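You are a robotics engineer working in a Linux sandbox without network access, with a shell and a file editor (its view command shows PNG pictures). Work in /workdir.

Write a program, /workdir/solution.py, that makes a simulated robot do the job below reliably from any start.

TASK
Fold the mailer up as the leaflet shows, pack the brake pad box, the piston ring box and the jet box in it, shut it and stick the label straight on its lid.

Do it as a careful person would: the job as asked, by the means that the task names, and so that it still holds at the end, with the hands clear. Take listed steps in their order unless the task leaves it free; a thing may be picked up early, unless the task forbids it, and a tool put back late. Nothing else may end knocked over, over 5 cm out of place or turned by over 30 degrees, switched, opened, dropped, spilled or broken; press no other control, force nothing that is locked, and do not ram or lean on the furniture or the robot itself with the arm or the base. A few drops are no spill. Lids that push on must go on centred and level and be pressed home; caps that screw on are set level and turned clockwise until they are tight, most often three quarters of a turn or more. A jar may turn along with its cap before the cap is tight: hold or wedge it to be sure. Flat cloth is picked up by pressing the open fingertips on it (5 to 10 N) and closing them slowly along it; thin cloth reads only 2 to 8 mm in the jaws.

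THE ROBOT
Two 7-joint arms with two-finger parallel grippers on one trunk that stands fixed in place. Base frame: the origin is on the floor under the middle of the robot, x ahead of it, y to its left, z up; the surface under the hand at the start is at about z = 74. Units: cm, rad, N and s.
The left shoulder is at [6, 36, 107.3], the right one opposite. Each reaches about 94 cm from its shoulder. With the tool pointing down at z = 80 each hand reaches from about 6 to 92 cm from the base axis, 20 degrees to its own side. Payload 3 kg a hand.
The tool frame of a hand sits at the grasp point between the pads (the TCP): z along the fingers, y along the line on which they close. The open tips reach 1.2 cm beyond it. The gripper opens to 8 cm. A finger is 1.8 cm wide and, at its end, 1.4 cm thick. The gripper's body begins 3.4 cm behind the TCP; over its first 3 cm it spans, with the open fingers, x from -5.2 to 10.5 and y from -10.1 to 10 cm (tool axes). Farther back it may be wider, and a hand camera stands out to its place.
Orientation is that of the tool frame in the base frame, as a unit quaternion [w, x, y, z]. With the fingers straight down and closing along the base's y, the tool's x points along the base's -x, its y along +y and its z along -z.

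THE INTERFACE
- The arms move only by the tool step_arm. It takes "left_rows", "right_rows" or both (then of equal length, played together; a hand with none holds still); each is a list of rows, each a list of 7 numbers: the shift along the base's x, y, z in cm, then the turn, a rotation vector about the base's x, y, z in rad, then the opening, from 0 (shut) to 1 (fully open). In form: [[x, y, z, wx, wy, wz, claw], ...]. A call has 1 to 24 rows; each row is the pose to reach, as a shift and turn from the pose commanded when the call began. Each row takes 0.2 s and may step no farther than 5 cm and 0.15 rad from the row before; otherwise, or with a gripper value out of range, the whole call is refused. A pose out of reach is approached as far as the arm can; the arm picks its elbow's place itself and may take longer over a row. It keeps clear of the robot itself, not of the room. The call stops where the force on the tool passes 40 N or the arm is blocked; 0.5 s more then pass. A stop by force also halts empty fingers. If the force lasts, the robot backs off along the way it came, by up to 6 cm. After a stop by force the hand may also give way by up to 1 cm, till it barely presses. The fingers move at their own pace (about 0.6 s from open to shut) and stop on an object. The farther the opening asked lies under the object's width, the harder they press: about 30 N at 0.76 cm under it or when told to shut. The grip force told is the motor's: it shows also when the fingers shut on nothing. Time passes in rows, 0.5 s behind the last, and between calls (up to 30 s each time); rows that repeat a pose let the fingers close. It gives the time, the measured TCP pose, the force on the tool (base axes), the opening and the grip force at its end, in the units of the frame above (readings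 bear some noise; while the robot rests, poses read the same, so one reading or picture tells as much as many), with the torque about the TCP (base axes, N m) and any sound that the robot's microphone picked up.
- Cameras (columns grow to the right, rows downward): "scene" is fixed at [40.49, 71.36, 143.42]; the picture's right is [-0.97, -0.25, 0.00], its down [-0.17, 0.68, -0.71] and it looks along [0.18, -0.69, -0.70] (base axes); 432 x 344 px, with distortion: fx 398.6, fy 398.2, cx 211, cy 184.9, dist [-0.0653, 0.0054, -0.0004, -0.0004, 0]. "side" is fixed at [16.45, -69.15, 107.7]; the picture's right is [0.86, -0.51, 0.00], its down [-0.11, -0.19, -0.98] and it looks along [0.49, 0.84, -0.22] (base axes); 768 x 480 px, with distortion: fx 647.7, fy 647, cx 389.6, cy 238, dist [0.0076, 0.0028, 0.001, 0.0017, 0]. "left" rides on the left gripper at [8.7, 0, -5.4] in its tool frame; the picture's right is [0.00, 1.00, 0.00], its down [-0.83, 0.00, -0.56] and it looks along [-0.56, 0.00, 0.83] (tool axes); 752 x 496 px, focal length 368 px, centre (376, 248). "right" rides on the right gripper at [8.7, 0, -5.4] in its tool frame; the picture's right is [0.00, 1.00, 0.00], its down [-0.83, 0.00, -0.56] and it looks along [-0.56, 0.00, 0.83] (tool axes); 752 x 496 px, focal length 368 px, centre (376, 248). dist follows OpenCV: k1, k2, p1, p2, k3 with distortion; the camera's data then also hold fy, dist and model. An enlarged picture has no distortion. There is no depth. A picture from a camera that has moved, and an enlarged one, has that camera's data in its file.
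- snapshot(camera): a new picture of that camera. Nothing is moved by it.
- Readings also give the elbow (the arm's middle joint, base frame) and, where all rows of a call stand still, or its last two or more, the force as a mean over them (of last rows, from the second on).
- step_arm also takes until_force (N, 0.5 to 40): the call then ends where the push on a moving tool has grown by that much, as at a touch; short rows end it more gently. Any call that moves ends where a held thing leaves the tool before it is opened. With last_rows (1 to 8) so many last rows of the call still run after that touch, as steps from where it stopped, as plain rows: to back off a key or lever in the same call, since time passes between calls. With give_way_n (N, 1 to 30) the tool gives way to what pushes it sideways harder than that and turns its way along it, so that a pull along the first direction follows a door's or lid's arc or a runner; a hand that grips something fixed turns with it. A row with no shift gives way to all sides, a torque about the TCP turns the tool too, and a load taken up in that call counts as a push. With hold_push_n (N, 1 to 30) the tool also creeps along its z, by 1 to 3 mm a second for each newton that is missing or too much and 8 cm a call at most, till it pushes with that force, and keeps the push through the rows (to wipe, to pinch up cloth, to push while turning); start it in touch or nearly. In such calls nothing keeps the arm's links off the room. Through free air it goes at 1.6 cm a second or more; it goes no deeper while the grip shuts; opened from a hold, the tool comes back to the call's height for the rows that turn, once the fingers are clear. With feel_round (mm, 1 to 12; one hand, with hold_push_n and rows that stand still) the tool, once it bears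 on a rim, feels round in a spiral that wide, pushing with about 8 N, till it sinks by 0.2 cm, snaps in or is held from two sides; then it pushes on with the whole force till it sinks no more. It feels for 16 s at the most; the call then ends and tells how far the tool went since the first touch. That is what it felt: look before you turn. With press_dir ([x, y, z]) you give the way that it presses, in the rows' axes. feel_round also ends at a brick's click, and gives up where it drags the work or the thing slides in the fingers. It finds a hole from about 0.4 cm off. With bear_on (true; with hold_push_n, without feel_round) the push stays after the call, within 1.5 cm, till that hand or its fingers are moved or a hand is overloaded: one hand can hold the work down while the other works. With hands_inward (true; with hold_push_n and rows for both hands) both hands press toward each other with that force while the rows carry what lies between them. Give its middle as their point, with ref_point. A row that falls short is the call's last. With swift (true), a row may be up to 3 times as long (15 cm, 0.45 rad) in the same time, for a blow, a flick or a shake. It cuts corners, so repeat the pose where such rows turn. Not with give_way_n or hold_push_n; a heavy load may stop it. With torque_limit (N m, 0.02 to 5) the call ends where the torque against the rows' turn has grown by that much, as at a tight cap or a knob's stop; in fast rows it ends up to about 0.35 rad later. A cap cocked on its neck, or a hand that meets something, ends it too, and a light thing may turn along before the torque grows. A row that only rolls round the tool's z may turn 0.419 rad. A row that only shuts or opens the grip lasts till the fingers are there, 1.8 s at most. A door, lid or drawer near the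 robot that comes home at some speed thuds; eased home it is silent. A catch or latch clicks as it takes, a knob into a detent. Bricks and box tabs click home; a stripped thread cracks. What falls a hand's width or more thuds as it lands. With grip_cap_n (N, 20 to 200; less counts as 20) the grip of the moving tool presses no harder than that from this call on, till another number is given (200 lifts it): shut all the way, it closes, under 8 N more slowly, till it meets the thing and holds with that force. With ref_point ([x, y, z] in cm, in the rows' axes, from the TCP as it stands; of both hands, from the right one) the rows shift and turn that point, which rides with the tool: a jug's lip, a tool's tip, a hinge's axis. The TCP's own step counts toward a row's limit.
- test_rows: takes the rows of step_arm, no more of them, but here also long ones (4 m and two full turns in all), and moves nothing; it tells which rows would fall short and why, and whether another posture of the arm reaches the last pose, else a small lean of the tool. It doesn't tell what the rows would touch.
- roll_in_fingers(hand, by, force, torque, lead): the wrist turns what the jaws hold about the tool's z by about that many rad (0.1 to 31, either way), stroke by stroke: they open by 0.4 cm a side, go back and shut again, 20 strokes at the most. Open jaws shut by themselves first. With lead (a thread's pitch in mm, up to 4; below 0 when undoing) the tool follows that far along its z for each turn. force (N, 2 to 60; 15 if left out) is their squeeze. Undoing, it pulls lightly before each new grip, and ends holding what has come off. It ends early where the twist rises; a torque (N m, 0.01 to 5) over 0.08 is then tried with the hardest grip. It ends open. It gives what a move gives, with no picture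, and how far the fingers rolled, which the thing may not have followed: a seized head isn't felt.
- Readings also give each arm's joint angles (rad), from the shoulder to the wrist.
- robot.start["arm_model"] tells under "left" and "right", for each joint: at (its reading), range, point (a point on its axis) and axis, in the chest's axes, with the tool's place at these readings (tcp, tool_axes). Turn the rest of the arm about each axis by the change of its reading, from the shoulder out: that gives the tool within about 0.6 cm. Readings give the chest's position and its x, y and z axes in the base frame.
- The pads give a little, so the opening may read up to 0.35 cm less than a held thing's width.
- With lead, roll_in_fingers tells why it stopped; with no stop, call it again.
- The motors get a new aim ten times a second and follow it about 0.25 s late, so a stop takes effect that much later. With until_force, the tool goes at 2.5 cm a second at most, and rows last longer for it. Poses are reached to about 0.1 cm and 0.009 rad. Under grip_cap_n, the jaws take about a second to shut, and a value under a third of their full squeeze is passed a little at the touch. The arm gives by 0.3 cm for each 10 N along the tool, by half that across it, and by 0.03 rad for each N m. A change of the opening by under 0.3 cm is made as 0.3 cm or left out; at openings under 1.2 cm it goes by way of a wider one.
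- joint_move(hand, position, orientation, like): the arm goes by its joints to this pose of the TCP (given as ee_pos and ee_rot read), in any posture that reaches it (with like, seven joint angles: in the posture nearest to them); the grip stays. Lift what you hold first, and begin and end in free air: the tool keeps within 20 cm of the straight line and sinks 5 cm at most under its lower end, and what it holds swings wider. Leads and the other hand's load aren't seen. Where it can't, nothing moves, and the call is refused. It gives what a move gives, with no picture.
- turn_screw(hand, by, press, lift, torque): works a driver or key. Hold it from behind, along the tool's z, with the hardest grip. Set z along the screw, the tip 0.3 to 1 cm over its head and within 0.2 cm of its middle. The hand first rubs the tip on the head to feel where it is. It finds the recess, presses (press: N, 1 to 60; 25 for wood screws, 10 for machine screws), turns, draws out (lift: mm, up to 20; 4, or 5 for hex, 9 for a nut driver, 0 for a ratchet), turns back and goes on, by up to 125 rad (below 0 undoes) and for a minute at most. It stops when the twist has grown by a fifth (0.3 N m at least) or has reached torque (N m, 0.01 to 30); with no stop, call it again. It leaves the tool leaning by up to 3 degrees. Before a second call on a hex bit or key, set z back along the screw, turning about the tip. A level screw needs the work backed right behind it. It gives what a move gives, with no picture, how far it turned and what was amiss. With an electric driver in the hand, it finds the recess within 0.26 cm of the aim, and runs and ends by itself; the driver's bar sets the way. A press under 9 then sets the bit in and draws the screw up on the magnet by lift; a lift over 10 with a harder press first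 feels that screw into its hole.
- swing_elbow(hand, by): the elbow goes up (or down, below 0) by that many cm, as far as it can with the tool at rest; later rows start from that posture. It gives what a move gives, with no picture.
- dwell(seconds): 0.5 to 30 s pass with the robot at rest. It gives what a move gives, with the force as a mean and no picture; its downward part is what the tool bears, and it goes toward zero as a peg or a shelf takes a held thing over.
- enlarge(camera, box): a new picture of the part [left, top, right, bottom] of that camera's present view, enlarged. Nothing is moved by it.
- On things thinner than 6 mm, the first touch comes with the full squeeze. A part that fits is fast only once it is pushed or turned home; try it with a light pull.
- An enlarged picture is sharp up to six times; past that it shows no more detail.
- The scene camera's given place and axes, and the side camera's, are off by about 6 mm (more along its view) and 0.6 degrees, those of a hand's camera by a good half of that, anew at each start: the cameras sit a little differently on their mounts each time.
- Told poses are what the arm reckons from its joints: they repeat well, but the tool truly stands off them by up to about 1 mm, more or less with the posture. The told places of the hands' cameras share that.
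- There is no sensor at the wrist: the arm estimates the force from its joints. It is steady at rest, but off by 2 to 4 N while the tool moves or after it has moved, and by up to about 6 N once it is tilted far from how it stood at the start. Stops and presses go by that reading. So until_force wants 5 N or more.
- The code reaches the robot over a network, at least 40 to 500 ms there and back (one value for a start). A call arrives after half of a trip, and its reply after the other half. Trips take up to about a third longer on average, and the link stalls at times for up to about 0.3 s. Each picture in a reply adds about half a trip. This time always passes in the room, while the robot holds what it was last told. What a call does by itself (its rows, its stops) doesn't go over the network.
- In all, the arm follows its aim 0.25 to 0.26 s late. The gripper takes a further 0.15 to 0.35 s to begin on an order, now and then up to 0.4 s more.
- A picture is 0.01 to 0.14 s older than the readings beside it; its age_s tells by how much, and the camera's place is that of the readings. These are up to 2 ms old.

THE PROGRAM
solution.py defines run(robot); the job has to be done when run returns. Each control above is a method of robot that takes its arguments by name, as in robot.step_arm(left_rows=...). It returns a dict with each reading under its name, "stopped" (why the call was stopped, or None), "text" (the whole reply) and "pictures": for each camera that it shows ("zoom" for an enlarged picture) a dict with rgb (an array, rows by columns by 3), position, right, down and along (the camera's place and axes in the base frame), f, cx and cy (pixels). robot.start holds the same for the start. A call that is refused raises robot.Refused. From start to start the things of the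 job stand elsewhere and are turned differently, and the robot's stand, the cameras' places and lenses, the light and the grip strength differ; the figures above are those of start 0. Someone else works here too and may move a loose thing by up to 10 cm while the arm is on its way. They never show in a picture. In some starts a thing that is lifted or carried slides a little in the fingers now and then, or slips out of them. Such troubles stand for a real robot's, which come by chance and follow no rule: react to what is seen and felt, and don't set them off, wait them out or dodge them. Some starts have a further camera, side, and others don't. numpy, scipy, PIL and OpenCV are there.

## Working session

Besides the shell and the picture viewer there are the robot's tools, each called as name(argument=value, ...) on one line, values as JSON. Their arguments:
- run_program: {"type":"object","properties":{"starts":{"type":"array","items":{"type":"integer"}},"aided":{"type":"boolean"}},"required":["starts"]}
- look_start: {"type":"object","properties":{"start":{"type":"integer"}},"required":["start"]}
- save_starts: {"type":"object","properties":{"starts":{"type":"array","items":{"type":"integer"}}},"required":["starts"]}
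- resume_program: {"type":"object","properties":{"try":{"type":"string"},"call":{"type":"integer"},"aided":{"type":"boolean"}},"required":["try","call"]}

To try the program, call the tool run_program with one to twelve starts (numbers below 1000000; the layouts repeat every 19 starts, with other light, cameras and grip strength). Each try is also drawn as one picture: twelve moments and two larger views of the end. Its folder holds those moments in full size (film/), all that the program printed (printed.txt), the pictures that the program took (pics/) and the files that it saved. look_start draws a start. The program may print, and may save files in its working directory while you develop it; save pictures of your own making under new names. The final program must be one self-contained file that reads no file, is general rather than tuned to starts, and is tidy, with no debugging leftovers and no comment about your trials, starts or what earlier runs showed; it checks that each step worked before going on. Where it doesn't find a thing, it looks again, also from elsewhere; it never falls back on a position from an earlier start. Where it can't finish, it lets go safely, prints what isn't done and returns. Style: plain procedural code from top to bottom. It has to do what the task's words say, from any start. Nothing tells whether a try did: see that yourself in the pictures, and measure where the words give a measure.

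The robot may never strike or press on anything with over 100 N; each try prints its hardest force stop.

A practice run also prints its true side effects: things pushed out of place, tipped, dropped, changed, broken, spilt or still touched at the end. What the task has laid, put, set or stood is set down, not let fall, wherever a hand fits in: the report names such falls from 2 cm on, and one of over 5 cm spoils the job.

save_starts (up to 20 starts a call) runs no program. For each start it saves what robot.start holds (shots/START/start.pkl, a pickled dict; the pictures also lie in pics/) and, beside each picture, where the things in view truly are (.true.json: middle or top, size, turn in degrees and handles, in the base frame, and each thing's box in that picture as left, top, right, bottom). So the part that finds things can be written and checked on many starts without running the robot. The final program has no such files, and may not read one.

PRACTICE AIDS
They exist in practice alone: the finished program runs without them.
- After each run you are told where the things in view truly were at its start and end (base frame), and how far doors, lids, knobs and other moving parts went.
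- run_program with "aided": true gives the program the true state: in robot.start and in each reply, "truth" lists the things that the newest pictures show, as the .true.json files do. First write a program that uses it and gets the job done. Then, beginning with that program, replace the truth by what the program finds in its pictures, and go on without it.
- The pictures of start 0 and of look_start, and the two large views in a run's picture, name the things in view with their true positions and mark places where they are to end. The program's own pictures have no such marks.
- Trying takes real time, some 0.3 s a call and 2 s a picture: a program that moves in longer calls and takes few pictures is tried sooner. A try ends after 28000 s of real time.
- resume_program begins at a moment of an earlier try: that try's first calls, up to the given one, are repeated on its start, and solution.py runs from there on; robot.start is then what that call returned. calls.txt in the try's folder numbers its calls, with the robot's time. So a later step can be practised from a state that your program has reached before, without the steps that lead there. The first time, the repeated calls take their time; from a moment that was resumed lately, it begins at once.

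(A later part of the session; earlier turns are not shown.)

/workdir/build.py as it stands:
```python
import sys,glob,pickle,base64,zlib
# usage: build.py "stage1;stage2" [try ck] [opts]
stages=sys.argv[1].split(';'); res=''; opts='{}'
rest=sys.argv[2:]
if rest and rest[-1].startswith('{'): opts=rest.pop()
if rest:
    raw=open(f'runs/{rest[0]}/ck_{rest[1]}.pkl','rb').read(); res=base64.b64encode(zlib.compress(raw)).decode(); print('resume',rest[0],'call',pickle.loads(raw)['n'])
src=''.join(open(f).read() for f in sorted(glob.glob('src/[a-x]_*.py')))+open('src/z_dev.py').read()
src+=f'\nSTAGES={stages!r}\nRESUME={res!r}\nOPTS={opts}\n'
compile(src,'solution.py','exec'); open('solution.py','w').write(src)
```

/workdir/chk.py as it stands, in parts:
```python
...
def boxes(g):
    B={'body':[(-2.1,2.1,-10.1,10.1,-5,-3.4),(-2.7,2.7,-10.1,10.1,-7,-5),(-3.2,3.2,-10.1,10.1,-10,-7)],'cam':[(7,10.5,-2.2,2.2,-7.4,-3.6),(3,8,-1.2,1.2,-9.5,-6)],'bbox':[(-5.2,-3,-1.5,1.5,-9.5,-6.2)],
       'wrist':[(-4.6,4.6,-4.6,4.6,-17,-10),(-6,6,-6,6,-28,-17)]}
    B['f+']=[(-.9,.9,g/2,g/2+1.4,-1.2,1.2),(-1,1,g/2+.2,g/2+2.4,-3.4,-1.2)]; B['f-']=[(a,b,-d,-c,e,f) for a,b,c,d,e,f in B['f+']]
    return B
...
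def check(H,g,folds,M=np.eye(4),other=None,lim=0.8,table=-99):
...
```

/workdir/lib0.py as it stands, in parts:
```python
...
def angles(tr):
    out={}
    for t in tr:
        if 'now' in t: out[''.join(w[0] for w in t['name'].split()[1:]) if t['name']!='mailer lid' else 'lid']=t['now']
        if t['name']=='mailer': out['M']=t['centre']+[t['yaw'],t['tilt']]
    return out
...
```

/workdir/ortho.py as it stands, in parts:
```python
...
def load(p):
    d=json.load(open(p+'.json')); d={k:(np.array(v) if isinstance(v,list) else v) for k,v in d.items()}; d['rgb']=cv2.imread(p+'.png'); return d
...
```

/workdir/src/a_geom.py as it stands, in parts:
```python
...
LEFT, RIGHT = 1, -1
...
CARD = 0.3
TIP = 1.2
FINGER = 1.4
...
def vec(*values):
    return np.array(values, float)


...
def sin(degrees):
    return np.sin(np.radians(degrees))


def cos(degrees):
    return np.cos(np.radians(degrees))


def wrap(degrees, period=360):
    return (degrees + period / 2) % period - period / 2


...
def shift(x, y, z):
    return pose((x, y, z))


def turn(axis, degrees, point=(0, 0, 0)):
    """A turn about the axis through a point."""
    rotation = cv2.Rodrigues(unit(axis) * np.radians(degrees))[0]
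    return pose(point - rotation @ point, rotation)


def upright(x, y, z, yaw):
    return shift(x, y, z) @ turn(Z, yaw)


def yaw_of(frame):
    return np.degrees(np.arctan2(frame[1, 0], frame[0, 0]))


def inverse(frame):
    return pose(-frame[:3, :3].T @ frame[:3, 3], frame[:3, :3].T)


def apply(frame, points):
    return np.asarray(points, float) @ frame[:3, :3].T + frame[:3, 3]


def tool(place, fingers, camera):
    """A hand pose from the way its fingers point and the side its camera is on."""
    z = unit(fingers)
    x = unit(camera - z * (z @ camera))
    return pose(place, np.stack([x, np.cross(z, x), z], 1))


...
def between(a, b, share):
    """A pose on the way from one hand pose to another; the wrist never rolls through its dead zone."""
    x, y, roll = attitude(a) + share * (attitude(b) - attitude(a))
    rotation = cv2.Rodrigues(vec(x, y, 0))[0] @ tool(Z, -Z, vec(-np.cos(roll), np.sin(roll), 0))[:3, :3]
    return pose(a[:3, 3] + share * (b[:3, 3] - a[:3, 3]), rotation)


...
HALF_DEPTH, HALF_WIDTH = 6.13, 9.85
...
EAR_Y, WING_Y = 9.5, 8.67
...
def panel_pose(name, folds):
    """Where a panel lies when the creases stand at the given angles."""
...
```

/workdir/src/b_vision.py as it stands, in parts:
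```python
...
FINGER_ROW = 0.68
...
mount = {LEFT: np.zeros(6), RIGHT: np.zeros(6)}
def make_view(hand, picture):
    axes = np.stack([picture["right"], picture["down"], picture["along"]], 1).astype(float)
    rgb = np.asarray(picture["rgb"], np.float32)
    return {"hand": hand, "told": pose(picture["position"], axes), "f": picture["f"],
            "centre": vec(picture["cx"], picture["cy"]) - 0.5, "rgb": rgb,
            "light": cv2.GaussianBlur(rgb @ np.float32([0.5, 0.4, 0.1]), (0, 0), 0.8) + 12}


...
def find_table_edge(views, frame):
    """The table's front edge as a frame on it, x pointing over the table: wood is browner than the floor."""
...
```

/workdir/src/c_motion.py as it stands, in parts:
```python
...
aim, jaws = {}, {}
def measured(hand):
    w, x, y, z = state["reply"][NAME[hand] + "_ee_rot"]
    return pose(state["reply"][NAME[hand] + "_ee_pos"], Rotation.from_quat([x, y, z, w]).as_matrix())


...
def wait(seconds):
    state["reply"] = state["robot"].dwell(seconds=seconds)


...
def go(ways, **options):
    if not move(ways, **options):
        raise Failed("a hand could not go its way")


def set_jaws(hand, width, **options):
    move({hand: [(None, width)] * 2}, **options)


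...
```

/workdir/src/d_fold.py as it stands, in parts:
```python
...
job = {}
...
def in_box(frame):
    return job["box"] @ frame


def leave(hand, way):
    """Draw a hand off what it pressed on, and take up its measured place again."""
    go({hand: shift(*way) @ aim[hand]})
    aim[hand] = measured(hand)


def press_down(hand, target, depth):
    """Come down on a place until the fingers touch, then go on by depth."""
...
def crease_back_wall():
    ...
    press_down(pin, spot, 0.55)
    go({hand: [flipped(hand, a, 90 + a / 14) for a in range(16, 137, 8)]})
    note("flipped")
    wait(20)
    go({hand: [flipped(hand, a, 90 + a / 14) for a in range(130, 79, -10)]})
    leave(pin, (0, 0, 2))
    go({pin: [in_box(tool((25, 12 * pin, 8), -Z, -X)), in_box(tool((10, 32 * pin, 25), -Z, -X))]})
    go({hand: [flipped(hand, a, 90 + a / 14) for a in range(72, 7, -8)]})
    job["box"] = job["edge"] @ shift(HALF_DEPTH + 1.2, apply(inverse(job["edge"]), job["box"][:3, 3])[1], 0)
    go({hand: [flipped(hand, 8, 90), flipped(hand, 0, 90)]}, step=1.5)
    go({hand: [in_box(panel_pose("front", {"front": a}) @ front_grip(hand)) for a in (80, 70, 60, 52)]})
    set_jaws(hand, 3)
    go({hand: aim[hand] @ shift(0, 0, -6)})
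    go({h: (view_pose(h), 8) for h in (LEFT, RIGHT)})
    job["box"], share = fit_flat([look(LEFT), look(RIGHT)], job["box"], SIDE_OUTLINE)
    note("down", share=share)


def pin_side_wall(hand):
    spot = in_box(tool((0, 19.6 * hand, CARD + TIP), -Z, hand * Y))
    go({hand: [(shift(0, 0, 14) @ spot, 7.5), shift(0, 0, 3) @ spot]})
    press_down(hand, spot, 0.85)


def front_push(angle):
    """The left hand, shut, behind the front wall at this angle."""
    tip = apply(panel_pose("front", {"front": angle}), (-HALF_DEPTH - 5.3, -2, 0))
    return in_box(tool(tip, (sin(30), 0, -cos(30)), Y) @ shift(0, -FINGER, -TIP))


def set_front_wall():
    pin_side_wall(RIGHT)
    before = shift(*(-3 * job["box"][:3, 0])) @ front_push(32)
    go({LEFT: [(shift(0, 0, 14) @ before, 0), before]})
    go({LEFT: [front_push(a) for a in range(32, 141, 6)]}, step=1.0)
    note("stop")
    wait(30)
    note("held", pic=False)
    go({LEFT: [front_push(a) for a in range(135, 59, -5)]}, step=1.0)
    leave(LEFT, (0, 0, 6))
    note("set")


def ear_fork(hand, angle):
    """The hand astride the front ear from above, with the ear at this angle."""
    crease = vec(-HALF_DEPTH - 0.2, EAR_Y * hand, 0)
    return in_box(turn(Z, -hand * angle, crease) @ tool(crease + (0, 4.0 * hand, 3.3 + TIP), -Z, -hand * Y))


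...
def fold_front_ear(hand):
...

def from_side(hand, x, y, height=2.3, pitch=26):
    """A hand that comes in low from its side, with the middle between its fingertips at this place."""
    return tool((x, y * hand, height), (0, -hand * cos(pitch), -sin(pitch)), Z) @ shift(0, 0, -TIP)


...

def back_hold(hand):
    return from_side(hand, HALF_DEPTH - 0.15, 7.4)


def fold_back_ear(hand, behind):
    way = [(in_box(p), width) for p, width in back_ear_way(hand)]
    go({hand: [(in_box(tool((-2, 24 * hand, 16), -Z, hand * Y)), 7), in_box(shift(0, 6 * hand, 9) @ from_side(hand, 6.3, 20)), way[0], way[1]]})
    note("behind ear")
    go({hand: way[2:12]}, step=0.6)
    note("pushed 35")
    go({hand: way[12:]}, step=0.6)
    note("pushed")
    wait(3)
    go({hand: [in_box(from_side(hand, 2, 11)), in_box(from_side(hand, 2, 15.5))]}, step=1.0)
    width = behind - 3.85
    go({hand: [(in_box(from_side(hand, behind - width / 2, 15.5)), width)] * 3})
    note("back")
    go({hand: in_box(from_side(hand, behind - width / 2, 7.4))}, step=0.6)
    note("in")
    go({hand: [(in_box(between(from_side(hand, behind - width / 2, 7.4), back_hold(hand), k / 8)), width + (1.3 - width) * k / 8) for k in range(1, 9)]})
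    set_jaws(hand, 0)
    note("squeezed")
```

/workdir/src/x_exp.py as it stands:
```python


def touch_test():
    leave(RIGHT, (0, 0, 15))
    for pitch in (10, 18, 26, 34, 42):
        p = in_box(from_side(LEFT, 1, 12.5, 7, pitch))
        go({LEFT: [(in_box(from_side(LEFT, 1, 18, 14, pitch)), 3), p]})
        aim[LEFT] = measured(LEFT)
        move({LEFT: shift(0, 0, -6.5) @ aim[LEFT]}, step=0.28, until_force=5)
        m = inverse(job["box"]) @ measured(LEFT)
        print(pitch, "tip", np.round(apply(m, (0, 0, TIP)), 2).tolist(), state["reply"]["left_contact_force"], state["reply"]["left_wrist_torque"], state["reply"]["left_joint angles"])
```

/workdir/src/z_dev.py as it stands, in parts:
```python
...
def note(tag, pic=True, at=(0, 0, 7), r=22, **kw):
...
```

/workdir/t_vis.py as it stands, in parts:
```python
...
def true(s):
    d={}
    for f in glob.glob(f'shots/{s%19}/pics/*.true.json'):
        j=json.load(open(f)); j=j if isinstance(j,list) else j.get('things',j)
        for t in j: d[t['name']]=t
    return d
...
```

```bash
cd /workdir && sed -i "s/'bbox':\[(-5.2,-3,-1.5,1.5,-9.5,-6.2)\]/'bbox':[(-5.2,-2,-1.7,1.7,-8.5,-4.5)]/" chk.py && python3 - <<'E'
s=open('src/d_fold.py').read()
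old=s[s.index("def from_side(hand"):s.index("def back_hold(hand):")]
new='''def from_side(hand, x, y, pitch=24):
    """A hand that comes in from its side as low as it can, with the middle between its fingertips over this place."""
    height = CARD + 0.45 + 5.17 * cos(pitch) - 5.7 * sin(pitch)
    return tool((x, y * hand, height), (0, -hand * cos(pitch), -sin(pitch)), Z) @ shift(0, 0, -TIP)


def back_ear_way(hand):
    way = [(from_side(hand, x, y, 36), width) for x, y, width in ((6.3, 20, 7), (6.3, 14.2, 7), (4.3, 14.2, 7), (4.0, 14.2, 6))]
    for angle in range(0, 126, 5):
        width = max(0.0, 5.2 - angle / 14)
        x = HALF_DEPTH - 4.2 * sin(angle) + 0.15 * cos(angle) - FINGER * np.clip((angle - 75) / 40, 0, 1)
        y = EAR_Y + 4.2 * cos(angle) + 0.15 * sin(angle) + 0.5
        way.append((from_side(hand, x - width / 2, y, np.interp(angle, (45, 100), (36, 24))), width))
    return way


'''
s=s.replace(old,new)
s=s.replace('''    go({hand: [(in_box(tool((-2, 24 * hand, 16), -Z, hand * Y)), 7), in_box(shift(0, 6 * hand, 9) @ from_side(hand, 6.3, 20)), way[0], way[1]]})
''','''    go({hand: [(in_box(tool((-2, 24 * hand, 18), -Z, hand * Y)), 7), shift(0, 0, 12) @ way[0][0], shift(0, 0, 3) @ way[0][0]]})
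    go({hand: way[:2]}, step=1.0)
''')
open('src/d_fold.py','w').write(s)
E
cat > t_chk.py <<'E'
exec(open('chk.py').read())
for p in (18,21,24,27):
    h=CARD + 0.45 + 5.17 * cos(p) - 5.7 * sin(p)
    for x,y,g,f in ((5.98,7.4,.6,{'back':90,'lid':-25,('back ear',1):175}),(1.9,7.7,0,{'back':88,'lid':0,('back ear',1):125})):
      H=tool((x,y,h),(0,-cos(p),-sin(p)),Z)@shift(0,0,-TIP)
      print(p,round(h,1),x,y,check(H,g,{'front':81,('front ear',1):92,**f},lim=0.9).split('f+')[0])
E
python3 t_chk.py; echo > src/x_exp.py; python3 build.py "fold_back_ear(LEFT,9.35)" 020_start0 fold_front_earLEFT "{'cam':'scene'}"
```

```text
18 3.9 5.98 7.4 body/Lwing=0.5 cam/lid=0.8 cam/Lwing=0.0 bbox/Louter=0.4 bbox/table=0.7 
18 3.9 1.9 7.7 body/Lwing=0.8 bbox/Louter=0.4 bbox/table=0.7 
21 3.5 5.98 7.4 body/Lwing=0.4 cam/lid=0.4 cam/Lwing=-0.1 bbox/Louter=0.4 bbox/table=0.7 
21 3.5 1.9 7.7 body/Lwing=0.7 bbox/Louter=0.4 bbox/table=0.7 
24 3.2 5.98 7.4 body/Lwing=0.4 cam/lid=-0.0 cam/Lwing=-0.2 bbox/Louter=0.4 bbox/table=0.7 wrist/Lwing=0.8 
24 3.2 1.9 7.7 body/Lwing=0.7 bbox/Louter=0.4 bbox/table=0.7 
27 2.8 5.98 7.4 body/back=0.9 body/Lbackear=0.9 body/Lwing=0.4 cam/lid=-0.2 cam/Lwing=-0.2 bbox/Louter=0.4 bbox/table=0.7 wrist/Lwing=0.3 
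27 2.8 1.9 7.7 body/Lwing=0.6 bbox/Louter=0.4 bbox/table=0.7 wrist/Lwing=0.8 
resume 020_start0 call 97
```

resume_program(try="020_start0", call=97, aided=true)

```text
start 0: the program ran to its end; ended at 238 s after 18 calls; force stops 0; side effects: parcel back is still touched; parcel left dust is still touched; parcel left back ear is still touched; parcel right inner is still touched; picture: runs/022_start0/film.png
truly, at the start (base frame, cm): mailer middle [49.4, 1.0, 74.1], turned -87.0 degrees; brake pad box middle [58.8, 34.4, 74.9], turned -2.0 degrees; mailer inside top [49.8, 1.0, 74.3], turned -87.0 degrees; piston ring box middle [67.0, 32.9, 74.8], turned -112.0 degrees; jet box middle [69.6, 21.7, 74.8], turned -85.0 degrees; label middle [71.1, -24.0, 81.5], turned -107.0 degrees; label feeder middle [75.0, -25.2, 77.7], turned -107.0 degrees; mailer right back ear middle [59.6, -10.7, 74.1], turned to 0.0 degrees (shut 90.0, open 0.0); mailer right lid wing middle [69.3, -9.3, 74.1], turned to 0.0 degrees (shut 90.0, open 0.0); mailer right wall top middle [50.3, -16.3, 74.1], turned to 0.0 degrees (shut 90.0, open 0.0); mailer right outer wall middle [50.1, -12.4, 74.1], turned to 0.0 degrees (shut 90.0, open 0.0); mailer right inner wall middle [50.6, -20.1, 74.1], turned to 0.0 degrees (shut 90.0, open 0.0); mailer left inner wall middle [48.2, 22.0, 74.1], turned to 0.0 degrees (shut 90.0, open 0.0); mailer back wall middle [59.1, 1.5, 74.1], turned to -0.0 degrees (shut 90.0, open 0.0); mailer left wall top middle [48.4, 18.2, 74.1], turned to 0.0 degrees (shut 90.0, open 0.0); mailer lid middle [68.6, 2.0, 74.1], turned to -0.0 degrees (shut 90.0, open 0.0)
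truly, at the end (base frame, cm): mailer middle [43.1, 1.6, 74.2], turned -90.0 degrees; brake pad box middle [58.8, 34.4, 74.9], turned -2.0 degrees; mailer inside top [43.5, 1.6, 74.3], turned -90.0 degrees; piston ring box middle [67.0, 32.9, 74.8], turned -112.0 degrees; jet box middle [69.6, 21.7, 74.8], turned -85.0 degrees; label middle [71.1, -24.0, 81.5], turned -107.0 degrees; mailer left back ear middle [48.9, 8.3, 77.6], turned to 172.0 degrees (shut 90.0, open 0.0); mailer right inner wall middle [43.2, -19.5, 74.1], turned to 0.2 degrees (shut 90.0, open 0.0); mailer right wall top middle [43.2, -15.7, 74.1], turned to -0.2 degrees (shut 90.0, open 0.0); mailer right outer wall middle [43.2, -11.8, 74.1], turned to 0.1 degrees (shut 90.0, open 0.0); mailer left outer wall middle [43.1, 15.0, 74.2], turned to -0.0 degrees (shut 90.0, open 0.0); mailer back wall middle [49.3, 1.6, 77.7], turned to 89.4 degrees (shut 90.0, open 0.0); mailer right back ear middle [49.3, -10.7, 77.6], turned to 0.6 degrees (shut 90.0, open 0.0); mailer left lid wing middle [50.5, 12.9, 87.2], turned to -5.3 degrees (shut 90.0, open 0.0); mailer left front ear middle [39.0, 10.5, 78.0], turned to 102.6 degrees (shut 90.0, open 0.0); mailer right front ear middle [36.3, -10.7, 77.5], turned to -1.2 degrees (shut 90.0, open 0.0)
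truly, parts that move: mailer right back ear turns from 90 (shut) to 0 (open) degrees: 0 at the start, 0 to 0.6 on the way, 0.6 at the end; mailer right lid wing turns from 90 (shut) to 0 (open) degrees: 0 at the start, 0 to 1.1 on the way, 1.1 at the end; mailer right wall top turns from 90 (shut) to 0 (open) degrees: 0 at the start, -0.3 to 0 on the way, -0.2 at the end; mailer right outer wall turns from 90 (shut) to 0 (open) degrees: 0 at the start, 0 to 0.1 on the way, 0.1 at the end; mailer right inner wall turns from 90 (shut) to 0 (open) degrees: 0 at the start, 0 to 0.3 on the way, 0.2 at the end; mailer left inner wall turns from 90 (shut) to 0 (open) degrees: 0 at the start, 0 to 0.2 on the way, 0.2 at the end; mailer back wall turns from 90 (shut) to 0 (open) degrees: -0 at the start, -0 to 89.4 on the way, 89.4 at the end; mailer left wall top turns from 90 (shut) to 0 (open) degrees: 0 at the start, 0 to 0.2 on the way, 0.2 at the end
[102] behind ear:  M=[0.1 0.  0.2 0.3 0. ] | L[ 0  2 -2] 6.98 R[-1 -3 23] 7.51
[104] pushed 35: Lbe=39 Lfe=103 M=[0.1 0.  0.2 0.3 0. ] | L[ 2  2 -2] 2.74 R[-1 -3 22] 7.51
[106] pushed: B=60 Lbe=112 Lfe=103 M=[ 0.4 -0.1  0.2 -0.7  0. ] | L[-1  2 -3] 0.00 R[-1 -3 22] 7.49
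[110] back: Lbe=63 M=[ 0.4 -0.1  0.2 -0.7  0. ] | L[ 0  0 -2] 5.45 R[-1 -3 22] 7.49
[112] in: B=61 Lbe=121 Lfe=103 M=[ 0.4 -0.1  0.2 -0.7  0. ] | L[ 1  3 -1] 5.47 R[-2 -2 23] 7.49
[115] squeezed: B=89 Lbe=172 Lfe=103 Lw=-5 M=[-0.   0.   0.2  0.3  0. ] | L[4 4 0] 0.52 R[-2 -2 23] 7.49
```

View /workdir/runs/022_start0/m0.jpg

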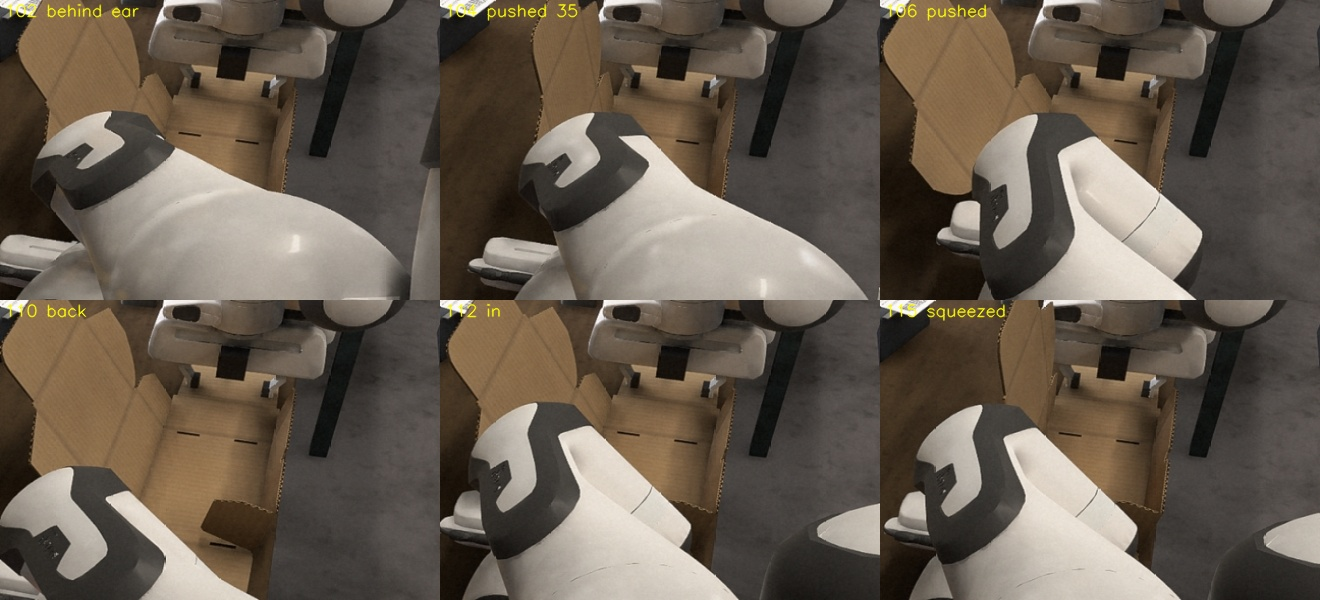

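```bash
cd /workdir && ls shots/0 shots/0/pics; cat > t_lay.py <<'E'
import pickle,json,glob
for f in ('a_geom','b_vision'): exec(open(f'src/{f}.py').read())
np.set_printoptions(precision=0,suppress=True,linewidth=200)
import matplotlib; 
E
python3 - <<'E'
import pickle,json,glob,numpy as np,cv2
for f in ('a_geom','b_vision'): exec(open(f'/workdir/src/{f}.py').read())
mount['scene']=np.zeros(6); FINGER_ROW=1
np.set_printoptions(precision=0,suppress=True,linewidth=200)
out={}
for s in range(19):
    st=pickle.load(open(f'/workdir/shots/{s}/start.pkl','rb')); T={}
    for f in glob.glob(f'/workdir/shots/{s}/**/*.true.json',recursive=True):
        j=json.load(open(f)); j=j if isinstance(j,list) else j.get('things',j)
        for t in j: T[t['name']]=t
    m=T['mailer']; M=upright(*m['centre'][:2],74,wrap(m['yaw']+90,180))
    p=st['pictures']['scene']; e,sc=find_table_edge([make_view('scene',p)],M)
    out[s]=dict(T=T,edge=e[0,3],M=M)
    r=lambda n:(np.array([T[n]['centre'][0]-e[0,3],T[n]['centre'][1]-M[1,3]]) if n in T else None)
    print(s,'edge %.1f %.0f (%.2f)'%(e[0,3],yaw_of(e),sc),'M %.0f y=%.0f yaw %.0f'%(M[0,3]-e[0,3],M[1,3],yaw_of(M)),'feeder',r('label feeder'),T.get('label feeder',{}).get('yaw'),r('brake pad box'),r('piston ring box'),r('jet box'))
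pickle.dump(out,open('/workdir/lay.pkl','wb'))
E
```

```text
shots/0:
pics
start.pkl

shots/0/pics:
000_left.json
000_left.png
000_left.true.json
000_right.json
000_right.png
000_right.true.json
000_scene.json
000_scene.png
000_scene.true.json
000_side.json
000_side.png
000_side.true.json
0 edge 36.1 0 (0.17) M 13 y=1 yaw 3 feeder [ 39. -26.] -107.0 [23. 33.] [31. 32.] [34. 21.]
1 edge 33.9 0 (0.14) M 13 y=-10 yaw -19 feeder [ 34. -29.] -89.0 [33. 28.] [47. 31.] [32. 16.]
2 edge 29.1 0 (0.19) M 14 y=0 yaw -9 feeder [ 39. -29.] -84.0 [33. 26.] [43. 25.] [41. 16.]
3 edge 33.7 0 (0.24) M 15 y=-12 yaw 18 feeder [ 31. -27.] -61.0 [21. 31.] [40. 27.] [31. 29.]
4 edge 30.5 0 (0.31) M 15 y=4 yaw -2 feeder [ 37. -26.] -92.0 [30. 30.] [41. 20.] [29. 20.]
5 edge 36.3 1 (0.10) M 11 y=-10 yaw -17 feeder [ 41. -29.] -90.0 [32. 24.] [42. 22.] [15. 29.]
6 edge 30.7 0 (0.31) M 18 y=1 yaw -12 feeder [ 32. -26.] -120.0 [32. 22.] [41. 19.] [46. 30.]
7 edge 41.4 -0 (0.08) M 10 y=3 yaw -10 feeder [ 36. -28.] -99.0 [30. 23.] [42. 24.] [30. 16.]
8 edge 35.1 0 (0.10) M 11 y=-2 yaw -10 feeder None None [36. 21.] [44.  7.] [50. 22.]
9 edge 25.7 0 (0.11) M 11 y=15 yaw -10 feeder [ 31. -35.] -111.0 [29. 17.] [45. 20.] [44. 11.]
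10 edge 30.8 0 (0.10) M 12 y=-6 yaw 8 feeder [ 32. -25.] -100.0 [29. 28.] [45. 25.] [37. 21.]
11 edge 26.1 0 (0.06) M 15 y=7 yaw -9 feeder [ 31. -27.] -75.0 [27. 30.] [38. 33.] [41. 22.]
12 edge 31.9 -0 (0.29) M 17 y=-6 yaw 6 feeder [ 32. -21.] -115.0 [20. 35.] [38. 33.] [28. 23.]
13 edge 31.8 0 (0.10) M 13 y=-2 yaw -18 feeder [ 31. -28.] -75.0 [30. 24.] [43. 15.] [34. 16.]
14 edge 35.6 -0 (0.24) M 14 y=-7 yaw 7 feeder [ 42. -28.] -108.0 [29. 29.] [43. 19.] [42. 30.]
15 edge 30.3 0 (0.15) M 13 y=7 yaw -19 feeder [ 34. -32.] -76.0 [30. 16.] [41. 16.] [52. 22.]
16 edge 25.6 0 (0.13) M 15 y=-7 yaw -9 feeder [ 35. -30.] -70.0 [32. 24.] [43. 21.] [34. 15.]
17 edge 23.8 0 (0.27) M 17 y=-2 yaw 4 feeder [ 39. -25.] -108.0 [29. 31.] [44. 21.] [30. 24.]
18 edge 26.8 0 (0.12) M 10 y=-2 yaw -10 feeder [ 29. -28.] -112.0 [26. 24.] [39. 24.] [33. 15.]
```

```bash
cd /workdir && python3 - <<'E'
s=open('src/d_fold.py').read()
s=s.replace("shift(HALF_DEPTH + 1.2, apply(","shift(4.5, apply(")
old=s[s.index("def pin_side_wall(hand):"):s.index("def ear_fork(hand, angle):")]
new='''def pin_side_wall(hand):
    spot = in_box(tool((0.5, 19.6 * hand, CARD + TIP), -Z, hand * Y))
    go({hand: [(shift(0, 0, 14) @ spot, 7), shift(0, 0, 3) @ spot]})
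    press_down(hand, spot, 0.85)


def front_push(hand, angle):
    """The hand, shut, behind the front wall at this angle."""
    tip = apply(panel_pose("front", {"front": angle}), (-HALF_DEPTH - 5.3, -2 * hand, 0))
    return in_box(tool(tip, (sin(30), 0, -cos(30)), hand * Y) @ shift(0, -hand * FINGER, -TIP))


def set_front_wall(hand):
    before = shift(*(-3 * job["box"][:3, 0])) @ front_push(hand, 32)
    go({hand: [(shift(0, 0, 14) @ before, 0), before]})
    go({hand: [front_push(hand, a) for a in range(32, 141, 6)]}, step=1.0)
    note("stop", pic=False)
    wait(30)
    go({hand: [front_push(hand, a) for a in range(135, 59, -5)]}, step=1.0)
    leave(hand, (0, 0, 6))
    note("set", pic=False)


'''
s=s.replace(old,new)
for t in ("astride","140","out","ear 100","ear squeezed"): s=s.replace(f'    note("{t}")\n','' if t!="ear squeezed" else f'    note("{t}", pic=False)\n')
s=s.replace("((6.3, 20, 7), (6.3, 14.2, 7)","((6.3, 16.4, 7), (6.3, 14.2, 7)")
i=s.index("def fold_back_ear(hand, behind):")
s=s[:i]+'''def back_squeeze_way(hand):
    wide, middle = 5.5, 6.6
    astride = from_side(hand, middle, 7.4)
    return [(in_box(from_side(hand, middle, 15.5)), wide), (in_box(astride), wide)] + [
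        (in_box(between(astride, back_hold(hand), k / 8)), wide + (1.3 - wide) * k / 8) for k in range(1, 9)]


def fold_back_ear(hand):
    way = [(in_box(p), width) for p, width in back_ear_way(hand)]
    above = shift(*(4 * hand * job["box"][:3, 1] + 14 * Z)) @ way[0][0]
    go({hand: [(in_box(tool((-2, 24 * hand, 18), -Z, hand * Y)), 7), above, shift(0, 0, 3) @ way[0][0]]})
    go({hand: way[:2]}, step=1.0)
    go({hand: way[2:]}, step=0.6)
    note("pushed", pic=False)
    wait(3)
    way = back_squeeze_way(hand)
    go({hand: [in_box(from_side(hand, 2, 11)), in_box(from_side(hand, 2, 15.5))] + way[:1] * 3}, step=1.0)
    go({hand: way[1:]}, step=0.6)
    set_jaws(hand, 0)
    note("squeezed")


def release_back_wall(hand):
    way = back_squeeze_way(hand)[::-1]
    go({hand: way}, step=0.8)
    go({hand: shift(*(4 * hand * job["box"][:3, 1] + 14 * Z)) @ aim[hand]})
    aim[hand] = measured(hand)
    note("released")


def fold_ears():
    pin_side_wall(LEFT)
    set_front_wall(RIGHT)
    fold_front_ear(RIGHT)
    fold_back_ear(RIGHT)
    release_back_wall(RIGHT)
    go({RIGHT: in_box(tool((-2, -24, 18), -Z, -Y))})
    pin_side_wall(RIGHT)
    leave(LEFT, (0, 0, 14))
    fold_front_ear(LEFT)
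    fold_back_ear(LEFT)
    leave(RIGHT, (0, 0, 14))


def side_point(hand, outer, roll, along, inner):
    """A point on the outside of a side wall, measured from its top, with the outer wall and the roll at these angles."""
    folds = {("outer", hand): outer, ("top", hand): roll / 2, ("inner", hand): roll / 2}
    if inner:
        return apply(panel_pose(("inner", hand), folds), (0, (17.61 + along) * hand, 0))
    return apply(panel_pose(("outer", hand), folds), (0, (16.92 - along) * hand, 0))


def leaning(hand, lean, tip, width):
    """A hand that leans out to its side with its jaws across the side wall; tip is the end of its outer pad."""
    frame = tool(tip - 0.3 * X, (0, -hand * sin(lean), -cos(lean)), -X) @ shift(0, -hand * width / 2, -TIP)
    return in_box(frame), width


def raise_side_wall(hand):
    """Tip the box with the other hand, get a finger under the side wall and give its creases their first bend."""
    level = aim[-hand]
    tipped = in_box(turn(X, 6 * hand, vec(0, -14.7 * hand, 0))) @ inverse(job["box"]) @ level
    under = leaning(hand, 45, vec(0, 22.9 * hand, 1.7), 8)[0]
    outside = shift(*(2.5 * hand * job["box"][:3, 1])) @ under
    go({hand: [(shift(0, 0, 14) @ outside, 8), shift(0, 0, 3) @ outside]})
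    go({-hand: tipped}, spin=0.03)
    note("tipped")
    go({hand: [outside, under]}, step=0.8)
    note("under")
    way = []
    for angle in range(15, 126, 5):
        outer = angle * np.interp(angle, (0, 60, 125), (0.62, 0.6, 0.53))
        along = 6.84 - np.interp(angle, (15, 45, 70), (2.0, 2.8, 3.4))
        tip = side_point(hand, outer, angle - outer, along, True)
        slant = max(0, 45 - angle)
        edge = side_point(hand, outer, angle - outer, 6.84, True)
        way.append(leaning(hand, 45, tip if not slant else edge - (6.84 - along) * vec(0, hand * sin(45), cos(45)), 8))
    go({hand: way[:1], -hand: level}, step=0.5, spin=0.03)
    note("level")
    go({hand: way[1:10]}, step=0.8)
    note("60")
    go({hand: way[10:]}, step=0.8)
    note("125")
    wait(5)
    go({hand: way[-1:6:-1]}, step=1.0)
    go({hand: aim[hand] @ shift(0, 0, -6)})
    note("rest")


def roll_pose(hand, outer, roll, along):
    """The hand with one fingertip on the outer wall and one on the inner, each so far from the top."""
    low, high = side_point(hand, outer, roll, along[0], False), side_point(hand, outer, roll, along[1], True)
    span = high - low
    return leaning(hand, np.degrees(np.arctan2(span[2], -hand * span[1])), low, np.linalg.norm(span))


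def roll_side_wall(hand):
    push = [leaning(hand, 45, side_point(hand, outer, 0, 0.8, False), 2.5) for outer in range(45, 91, 5)]
    go({hand: [(shift(*(5 * hand * job["box"][:3, 1] + 3 * Z)) @ push[0][0], 2.5)] * 2})
    go({hand: push}, step=0.6)
    note("upright")
    way = [roll_pose(hand, 89, roll, (np.interp(roll, (70, 100, 170), (1.3, 3.2, 3.5)), np.interp(roll, (70, 100, 170), (2.6, 3.5, 3.5))))
           for roll in range(70, 171, 5)]
    go({hand: way[:7]}, step=0.4, spin=0.05)
    note("100")
    go({hand: way[7:13]}, step=0.4, spin=0.05)
    note("130")
    go({hand: way[13:]}, step=0.4, spin=0.05)
    note("170")
    go({hand: (in_box(tool((-0.3, 9.5 * hand, 3.5 + TIP), -Z, -X)), 1.6)})
    set_jaws(hand, 0)
    note("locked")
'''
open('src/d_fold.py','w').write(s)
E
cat > t_chk.py <<'E'
exec(open('chk.py').read()); exec(open('src/d_fold.py').read()); job['box']=np.eye(4)
for h in (-1,1):
  for roll,al in ((70,(1.3,2.6)),(85,(2.2,3)),(100,(3.2,3.5)),(130,(3.3,3.5)),(170,(3.5,3.5))):
    H,g=roll_pose(h,89,roll,al)
    print(roll,H[:3,3],H[:3,2],round(g,1),check(H,g,{'front':85,'back':90,('front ear',h):92,('back ear',h):92,('outer',h):89,('top',h):roll/2,('inner',h):roll/2},lim=0.7))
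H,g=leaning(-1,45,vec(0,-22.9,1.7),8); print(check(H,g,{},M=turn(X,-6,vec(0,14.7,0)),lim=1))
E
python3 t_chk.py; python3 build.py "crease_back_wall;fold_ears;raise_side_wall(RIGHT);roll_side_wall(RIGHT)" 017_start0 take_front_wall
```

```text
70 [-0.3 -9.5  8.2] [ 0.   0.7 -0.7] 4.1 f+/Rinner=0.0 f-/Rfrontear=0.6 f-/Router=0.0
85 [-0.3 -9.1  7.5] [ 0.   0.7 -0.7] 4.8 f+/Rinner=0.1 f-/Rfrontear=0.6 f-/Rbackear=0.6 f-/Router=0.1
100 [-0.3 -8.8  6.6] [ 0.   0.6 -0.8] 5.2 f+/Rinner=0.0 f-/Rfrontear=0.6 f-/Rbackear=0.6 f-/Router=0.0
130 [-0.3 -8.8  5.8] [ 0.   0.4 -0.9] 3.8 f+/Rinner=0.0 f-/Rfrontear=0.6 f-/Rbackear=0.6 f-/Router=0.0
170 [-0.3 -9.4  5. ] [ 0.   0.1 -1. ] 1.6 wrist/flap=0.3 f+/Rfrontear=0.5 f+/Rbackear=0.5 f+/Rtop=0.5 f+/Rinner=0.0 f-/Rfrontear=0.6 f-/Rbackear=0.6 f-/Router=0.0 f-/Rtop=0.5
70 [-0.3  9.5  8.2] [ 0.  -0.7 -0.7] 4.1 f+/Lfrontear=0.6 f+/Louter=0.1 f-/Linner=0.1
85 [-0.3  9.1  7.5] [ 0.  -0.7 -0.7] 4.8 f+/Lfrontear=0.6 f+/Lbackear=0.6 f+/Louter=0.0 f-/Linner=0.1
100 [-0.3  8.8  6.6] [ 0.  -0.6 -0.8] 5.2 f+/Lfrontear=0.6 f+/Lbackear=0.6 f+/Louter=0.0 f-/Linner=0.0
130 [-0.3  8.8  5.8] [ 0.  -0.4 -0.9] 3.8 f+/Lfrontear=0.6 f+/Lbackear=0.6 f+/Louter=0.1 f-/Linner=0.0
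170 [-0.3  9.4  5. ] [ 0.  -0.1 -1. ] 1.6 wrist/flap=0.3 f+/Lfrontear=0.6 f+/Lbackear=0.6 f+/Louter=0.0 f+/Ltop=0.5 f-/Lfrontear=0.5 f-/Lbackear=0.5 f-/Ltop=0.5 f-/Linner=0.0
body/table=0.6 f-/Rinner=0.8 f-/table=0.7
resume 017_start0 call 35
```

resume_program(try="017_start0", call=35, aided=true)

```text
start 0: the program ran to its end; ended at 200 s after 58 calls; force stops 1, the hardest at 177 N; side effects: parcel left inner is still touched; picture: runs/023_start0/film.png
truly, at the start (base frame, cm): mailer middle [49.4, 1.0, 74.1], turned -87.0 degrees; brake pad box middle [58.8, 34.4, 74.9], turned -2.0 degrees; mailer inside top [49.8, 1.0, 74.3], turned -87.0 degrees; piston ring box middle [67.0, 32.9, 74.8], turned -112.0 degrees; jet box middle [69.6, 21.7, 74.8], turned -85.0 degrees; label middle [71.1, -24.0, 81.5], turned -107.0 degrees; label feeder middle [75.0, -25.2, 77.7], turned -107.0 degrees; mailer right back ear middle [59.6, -10.7, 74.1], turned to 0.0 degrees (shut 90.0, open 0.0); mailer right lid wing middle [69.3, -9.3, 74.1], turned to 0.0 degrees (shut 90.0, open 0.0); mailer right wall top middle [50.3, -16.3, 74.1], turned to 0.0 degrees (shut 90.0, open 0.0); mailer right outer wall middle [50.1, -12.4, 74.1], turned to 0.0 degrees (shut 90.0, open 0.0); mailer right inner wall middle [50.6, -20.1, 74.1], turned to 0.0 degrees (shut 90.0, open 0.0); mailer left inner wall middle [48.2, 22.0, 74.1], turned to 0.0 degrees (shut 90.0, open 0.0); mailer back wall middle [59.1, 1.5, 74.1], turned to -0.0 degrees (shut 90.0, open 0.0); mailer left wall top middle [48.4, 18.2, 74.1], turned to 0.0 degrees (shut 90.0, open 0.0); mailer lid middle [68.6, 2.0, 74.1], turned to -0.0 degrees (shut 90.0, open 0.0)
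truly, at the end (base frame, cm): mailer middle [36.9, 1.1, 74.2], turned -101.0 degrees; brake pad box middle [58.8, 34.4, 74.9], turned -2.0 degrees; mailer inside top [37.2, 1.0, 74.3], turned -101.0 degrees; piston ring box middle [67.0, 32.9, 74.8], turned -112.0 degrees; jet box middle [69.6, 21.7, 74.8], turned -85.0 degrees; label middle [71.1, -24.0, 81.5], turned -107.0 degrees; mailer left inner wall middle [40.8, 21.8, 74.1], turned to 0.3 degrees (shut 90.0, open 0.0); mailer left wall top middle [40.1, 18.1, 74.2], turned to -0.4 degrees (shut 90.0, open 0.0); mailer left outer wall middle [39.3, 14.2, 74.2], turned to 0.0 degrees (shut 90.0, open 0.0); mailer right lid wing middle [46.8, -12.4, 85.8], turned to 0.9 degrees (shut 90.0, open 0.0); mailer left back ear middle [46.7, 11.7, 77.2], turned to 0.5 degrees (shut 90.0, open 0.0); mailer left front ear middle [32.4, 14.4, 77.5], turned to -1.3 degrees (shut 90.0, open 0.0); mailer right back ear middle [42.2, -12.4, 77.2], turned to 0.2 degrees (shut 90.0, open 0.0); mailer left lid wing middle [51.0, 10.0, 85.8], turned to 0.6 degrees (shut 90.0, open 0.0); mailer right inner wall middle [32.9, -19.7, 74.3], turned to 0.6 degrees (shut 90.0, open 0.0); mailer right wall top middle [33.7, -15.9, 74.2], turned to 0.6 degrees (shut 90.0, open 0.0)
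truly, parts that move: mailer right back ear turns from 90 (shut) to 0 (open) degrees: 0 at the start, 0 to 1.1 on the way, 0.2 at the end; mailer right lid wing turns from 90 (shut) to 0 (open) degrees: 0 at the start, 0 to 1.2 on the way, 0.9 at the end; mailer right wall top turns from 90 (shut) to 0 (open) degrees: 0 at the start, 0 to 0.6 on the way, 0.6 at the end; mailer right outer wall turns from 90 (shut) to 0 (open) degrees: 0 at the start, -0.1 to 0.2 on the way, 0 at the end; mailer right inner wall turns from 90 (shut) to 0 (open) degrees: 0 at the start, 0 to 0.6 on the way, 0.6 at the end; mailer left inner wall turns from 90 (shut) to 0 (open) degrees: 0 at the start, 0 to 0.4 on the way, 0.3 at the end; mailer back wall turns from 90 (shut) to 0 (open) degrees: -0 at the start, -0 to 133.2 on the way, 62.7 at the end; mailer left wall top turns from 90 (shut) to 0 (open) degrees: 0 at the start, -0.4 to 0.2 on the way, -0.4 at the end
[47] flipped: B=133 F=-35 M=[ 11.    0.5   4.7  -0.5 133. ] | L[ 6  2 10] 0.29 R[ 3 -1 10] 0.00
[60] down:  M=[ 0.1 -0.   0.1  0.4  0. ] | L[ 0  0 -3] 7.96 R[1 0 0] 7.99 share=0.86
[68] stop: B=63 F=136 M=[ 0.2 -0.1  0.1  0.4  0. ] | L[-2  3 26] 6.98 R[-1 -1  7] 0.00
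[72] set: B=63 F=81 M=[ 0.2 -0.1  0.2  0.4  0. ] | L[-2  3 26] 6.98 R[0 1 2] 0.00
[85] ear squeezed: F=88 Rfe=172 M=[ 0.2 -0.1  0.2  0.4  0. ] | L[-1  2 26] 6.98 R[ 4  2 -1] 0.77
[90] ear set: F=79 Rfe=100 M=[ 0.2 -0.1  0.2  0.4  0. ] | L[-1  4 26] 6.98 R[1 0 0] 4.88
  #92 stopped in row 2 (left hand): the force on the tool passed its limit at 177 N (the readings are from stops so far: 1, the hardest at 177 N stopped in row 2 (left hand): the force on the tool passed its limit at 177 N (the readings are from after the stop); the commanded pose is now the measured one
FAILED in fold_ears a hand could not go its way [681, 657, 421]
[93] failed:  M=[ -3.4  -0.4   0.2 -10.6   0. ] | L[1 1 2] 6.97 R[ 3 -2  0] 6.97
```

View /workdir/runs/023_start0/m0.jpg

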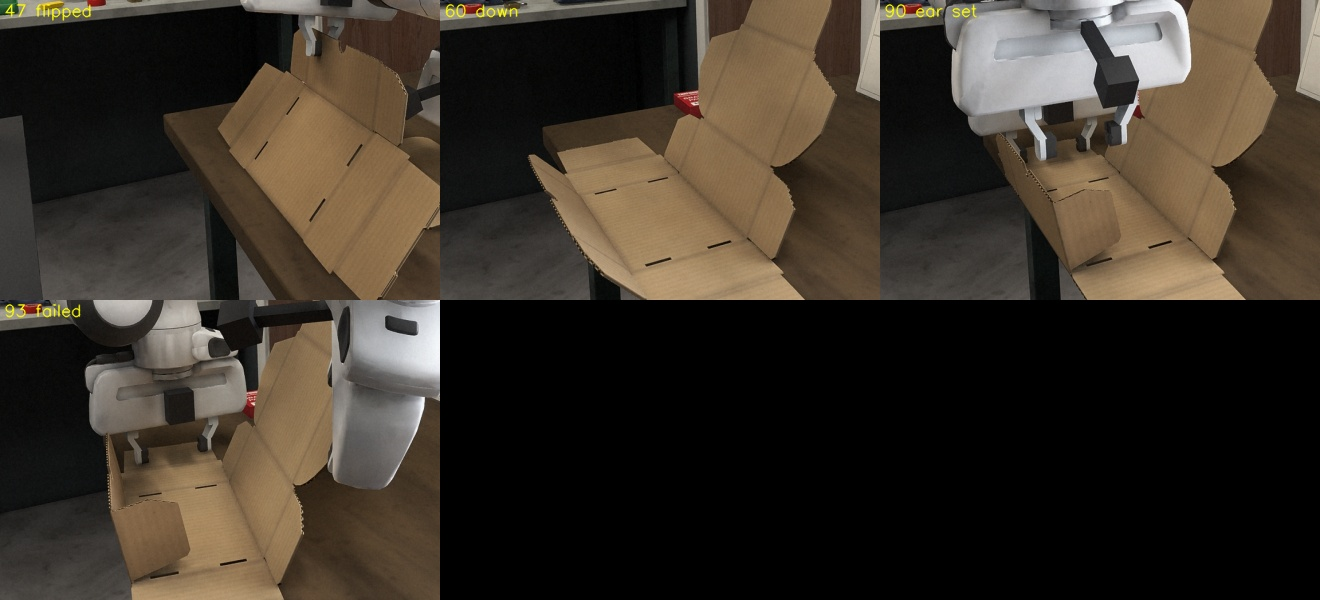

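```bash
cd /workdir && ls runs/023_start0/film; cat runs/023_start0/printed.txt | tail -4; python3 -c "
import pickle
s=pickle.load(open('shots/0/start.pkl','rb')); import pprint; pprint.pprint(s['arm_model'],width=200,compact=True)"
```

```text
00_40s.png
01_48s.png
02_79s.png
03_85s.png
04_92s.png
05_105s.png
06_112s.png
07_153s.png
08_162s.png
09_171s.png
10_194s.png
11_200s.png
[90] ear set: F=79 Rfe=100 M=[ 0.2 -0.1  0.2  0.4  0. ] | L[-1  4 26] 6.98 R[1 0 0] 4.88
  #92 stopped in row 2 (left hand): the force on the tool passed its limit at 177 N (the readings are from stops so far: 1, the hardest at 177 N stopped in row 2 (left hand): the force on the tool passed its limit at 177 N (the readings are from after the stop); the commanded pose is now the measured one
FAILED in fold_ears a hand could not go its way [681, 657, 421]
[93] failed:  M=[ -3.4  -0.4   0.2 -10.6   0. ] | L[1 1 2] 6.97 R[ 3 -2  0] 6.97
{'left': {'at': [0.01501, -0.28519, 0.00576, 2.36544, 0.00192, 1.06168, 0.02112],
          'axis': [[0.0, 0.0, -1.0], [0.0151, 0.9999, 0.0], [0.2814, -0.0042, -0.9596], [0.0207, 0.9998, 0.0016], [-0.8729, 0.0173, 0.4876], [0.0197, 0.9998, 0.0], [0.0003, 0.0, 1.0]],
          'point': [[6.0, 36.0, 0.0], [6.0, 36.0, 0.0], [-2.89, 36.13, 30.32], [5.02, 35.97, 32.64], [42.56, 35.21, 21.12], [42.56, 35.21, 21.12], [51.36, 35.03, 10.42]],
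          'range': [[-2.86234, 2.86234], [-1.72788, 1.72788], [-2.86234, 2.86234], [0.10472, 3.03687], [-2.86234, 2.86234], [-0.57596, 3.12414], [-3.64774, 2.07694]],
          'slides': [False, False, False, False, False, False, False],
          'tcp': [51.36, 35.03, 0.42],
          'tool_axes': [[-1.0, -0.0013, 0.0003], [-0.0013, 1.0, 0.0], [-0.0003, 0.0, -1.0]]},
 'right': {'at': [0.27716, 0.19408, 0.07295, 1.81078, -0.01501, 1.13987, 0.35238],
           'axis': [[0.0, 0.0, 1.0], [-0.2736, 0.9619, 0.0], [0.1855, 0.0527, 0.9812], [-0.3417, 0.9397, 0.0141], [0.8509, 0.3156, -0.42], [-0.3476, 0.9376, 0.0004], [-0.0026, -0.0006, -1.0]],
           'point': [[6.0, -36.0, 0.0], [6.0, -36.0, 0.0], [11.86, -34.33, 31.01], [19.46, -31.55, 29.42], [55.43, -18.34, 20.78], [55.43, -18.34, 20.78], [63.65, -15.29, 10.06]],
           'range': [[-2.86234, 2.86234], [-1.72788, 1.72788], [-2.86234, 2.86234], [0.10472, 3.03687], [-2.86234, 2.86234], [-0.57596, 3.12414], [-3.64774, 2.07694]],
           'slides': [False, False, False, False, False, False, False],
           'tcp': [63.63, -15.29, 0.06],
           'tool_axes': [[-1.0, -0.0027, 0.0026], [-0.0027, 1.0, -0.0006], [-0.0026, -0.0006, -1.0]]}}
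```

```bash
cd /workdir && python3 - <<'E'
import cv2,numpy as np
a=[cv2.imread(f'runs/023_start0/film/{n}.png') for n in ('10_194s','11_200s')]; print(a[0].shape)
cv2.imwrite('v/f.jpg',np.hstack([cv2.resize(x,None,fx=660/x.shape[1],fy=660/x.shape[1]) for x in a]))
E
```

```text
(400, 640, 3)
```

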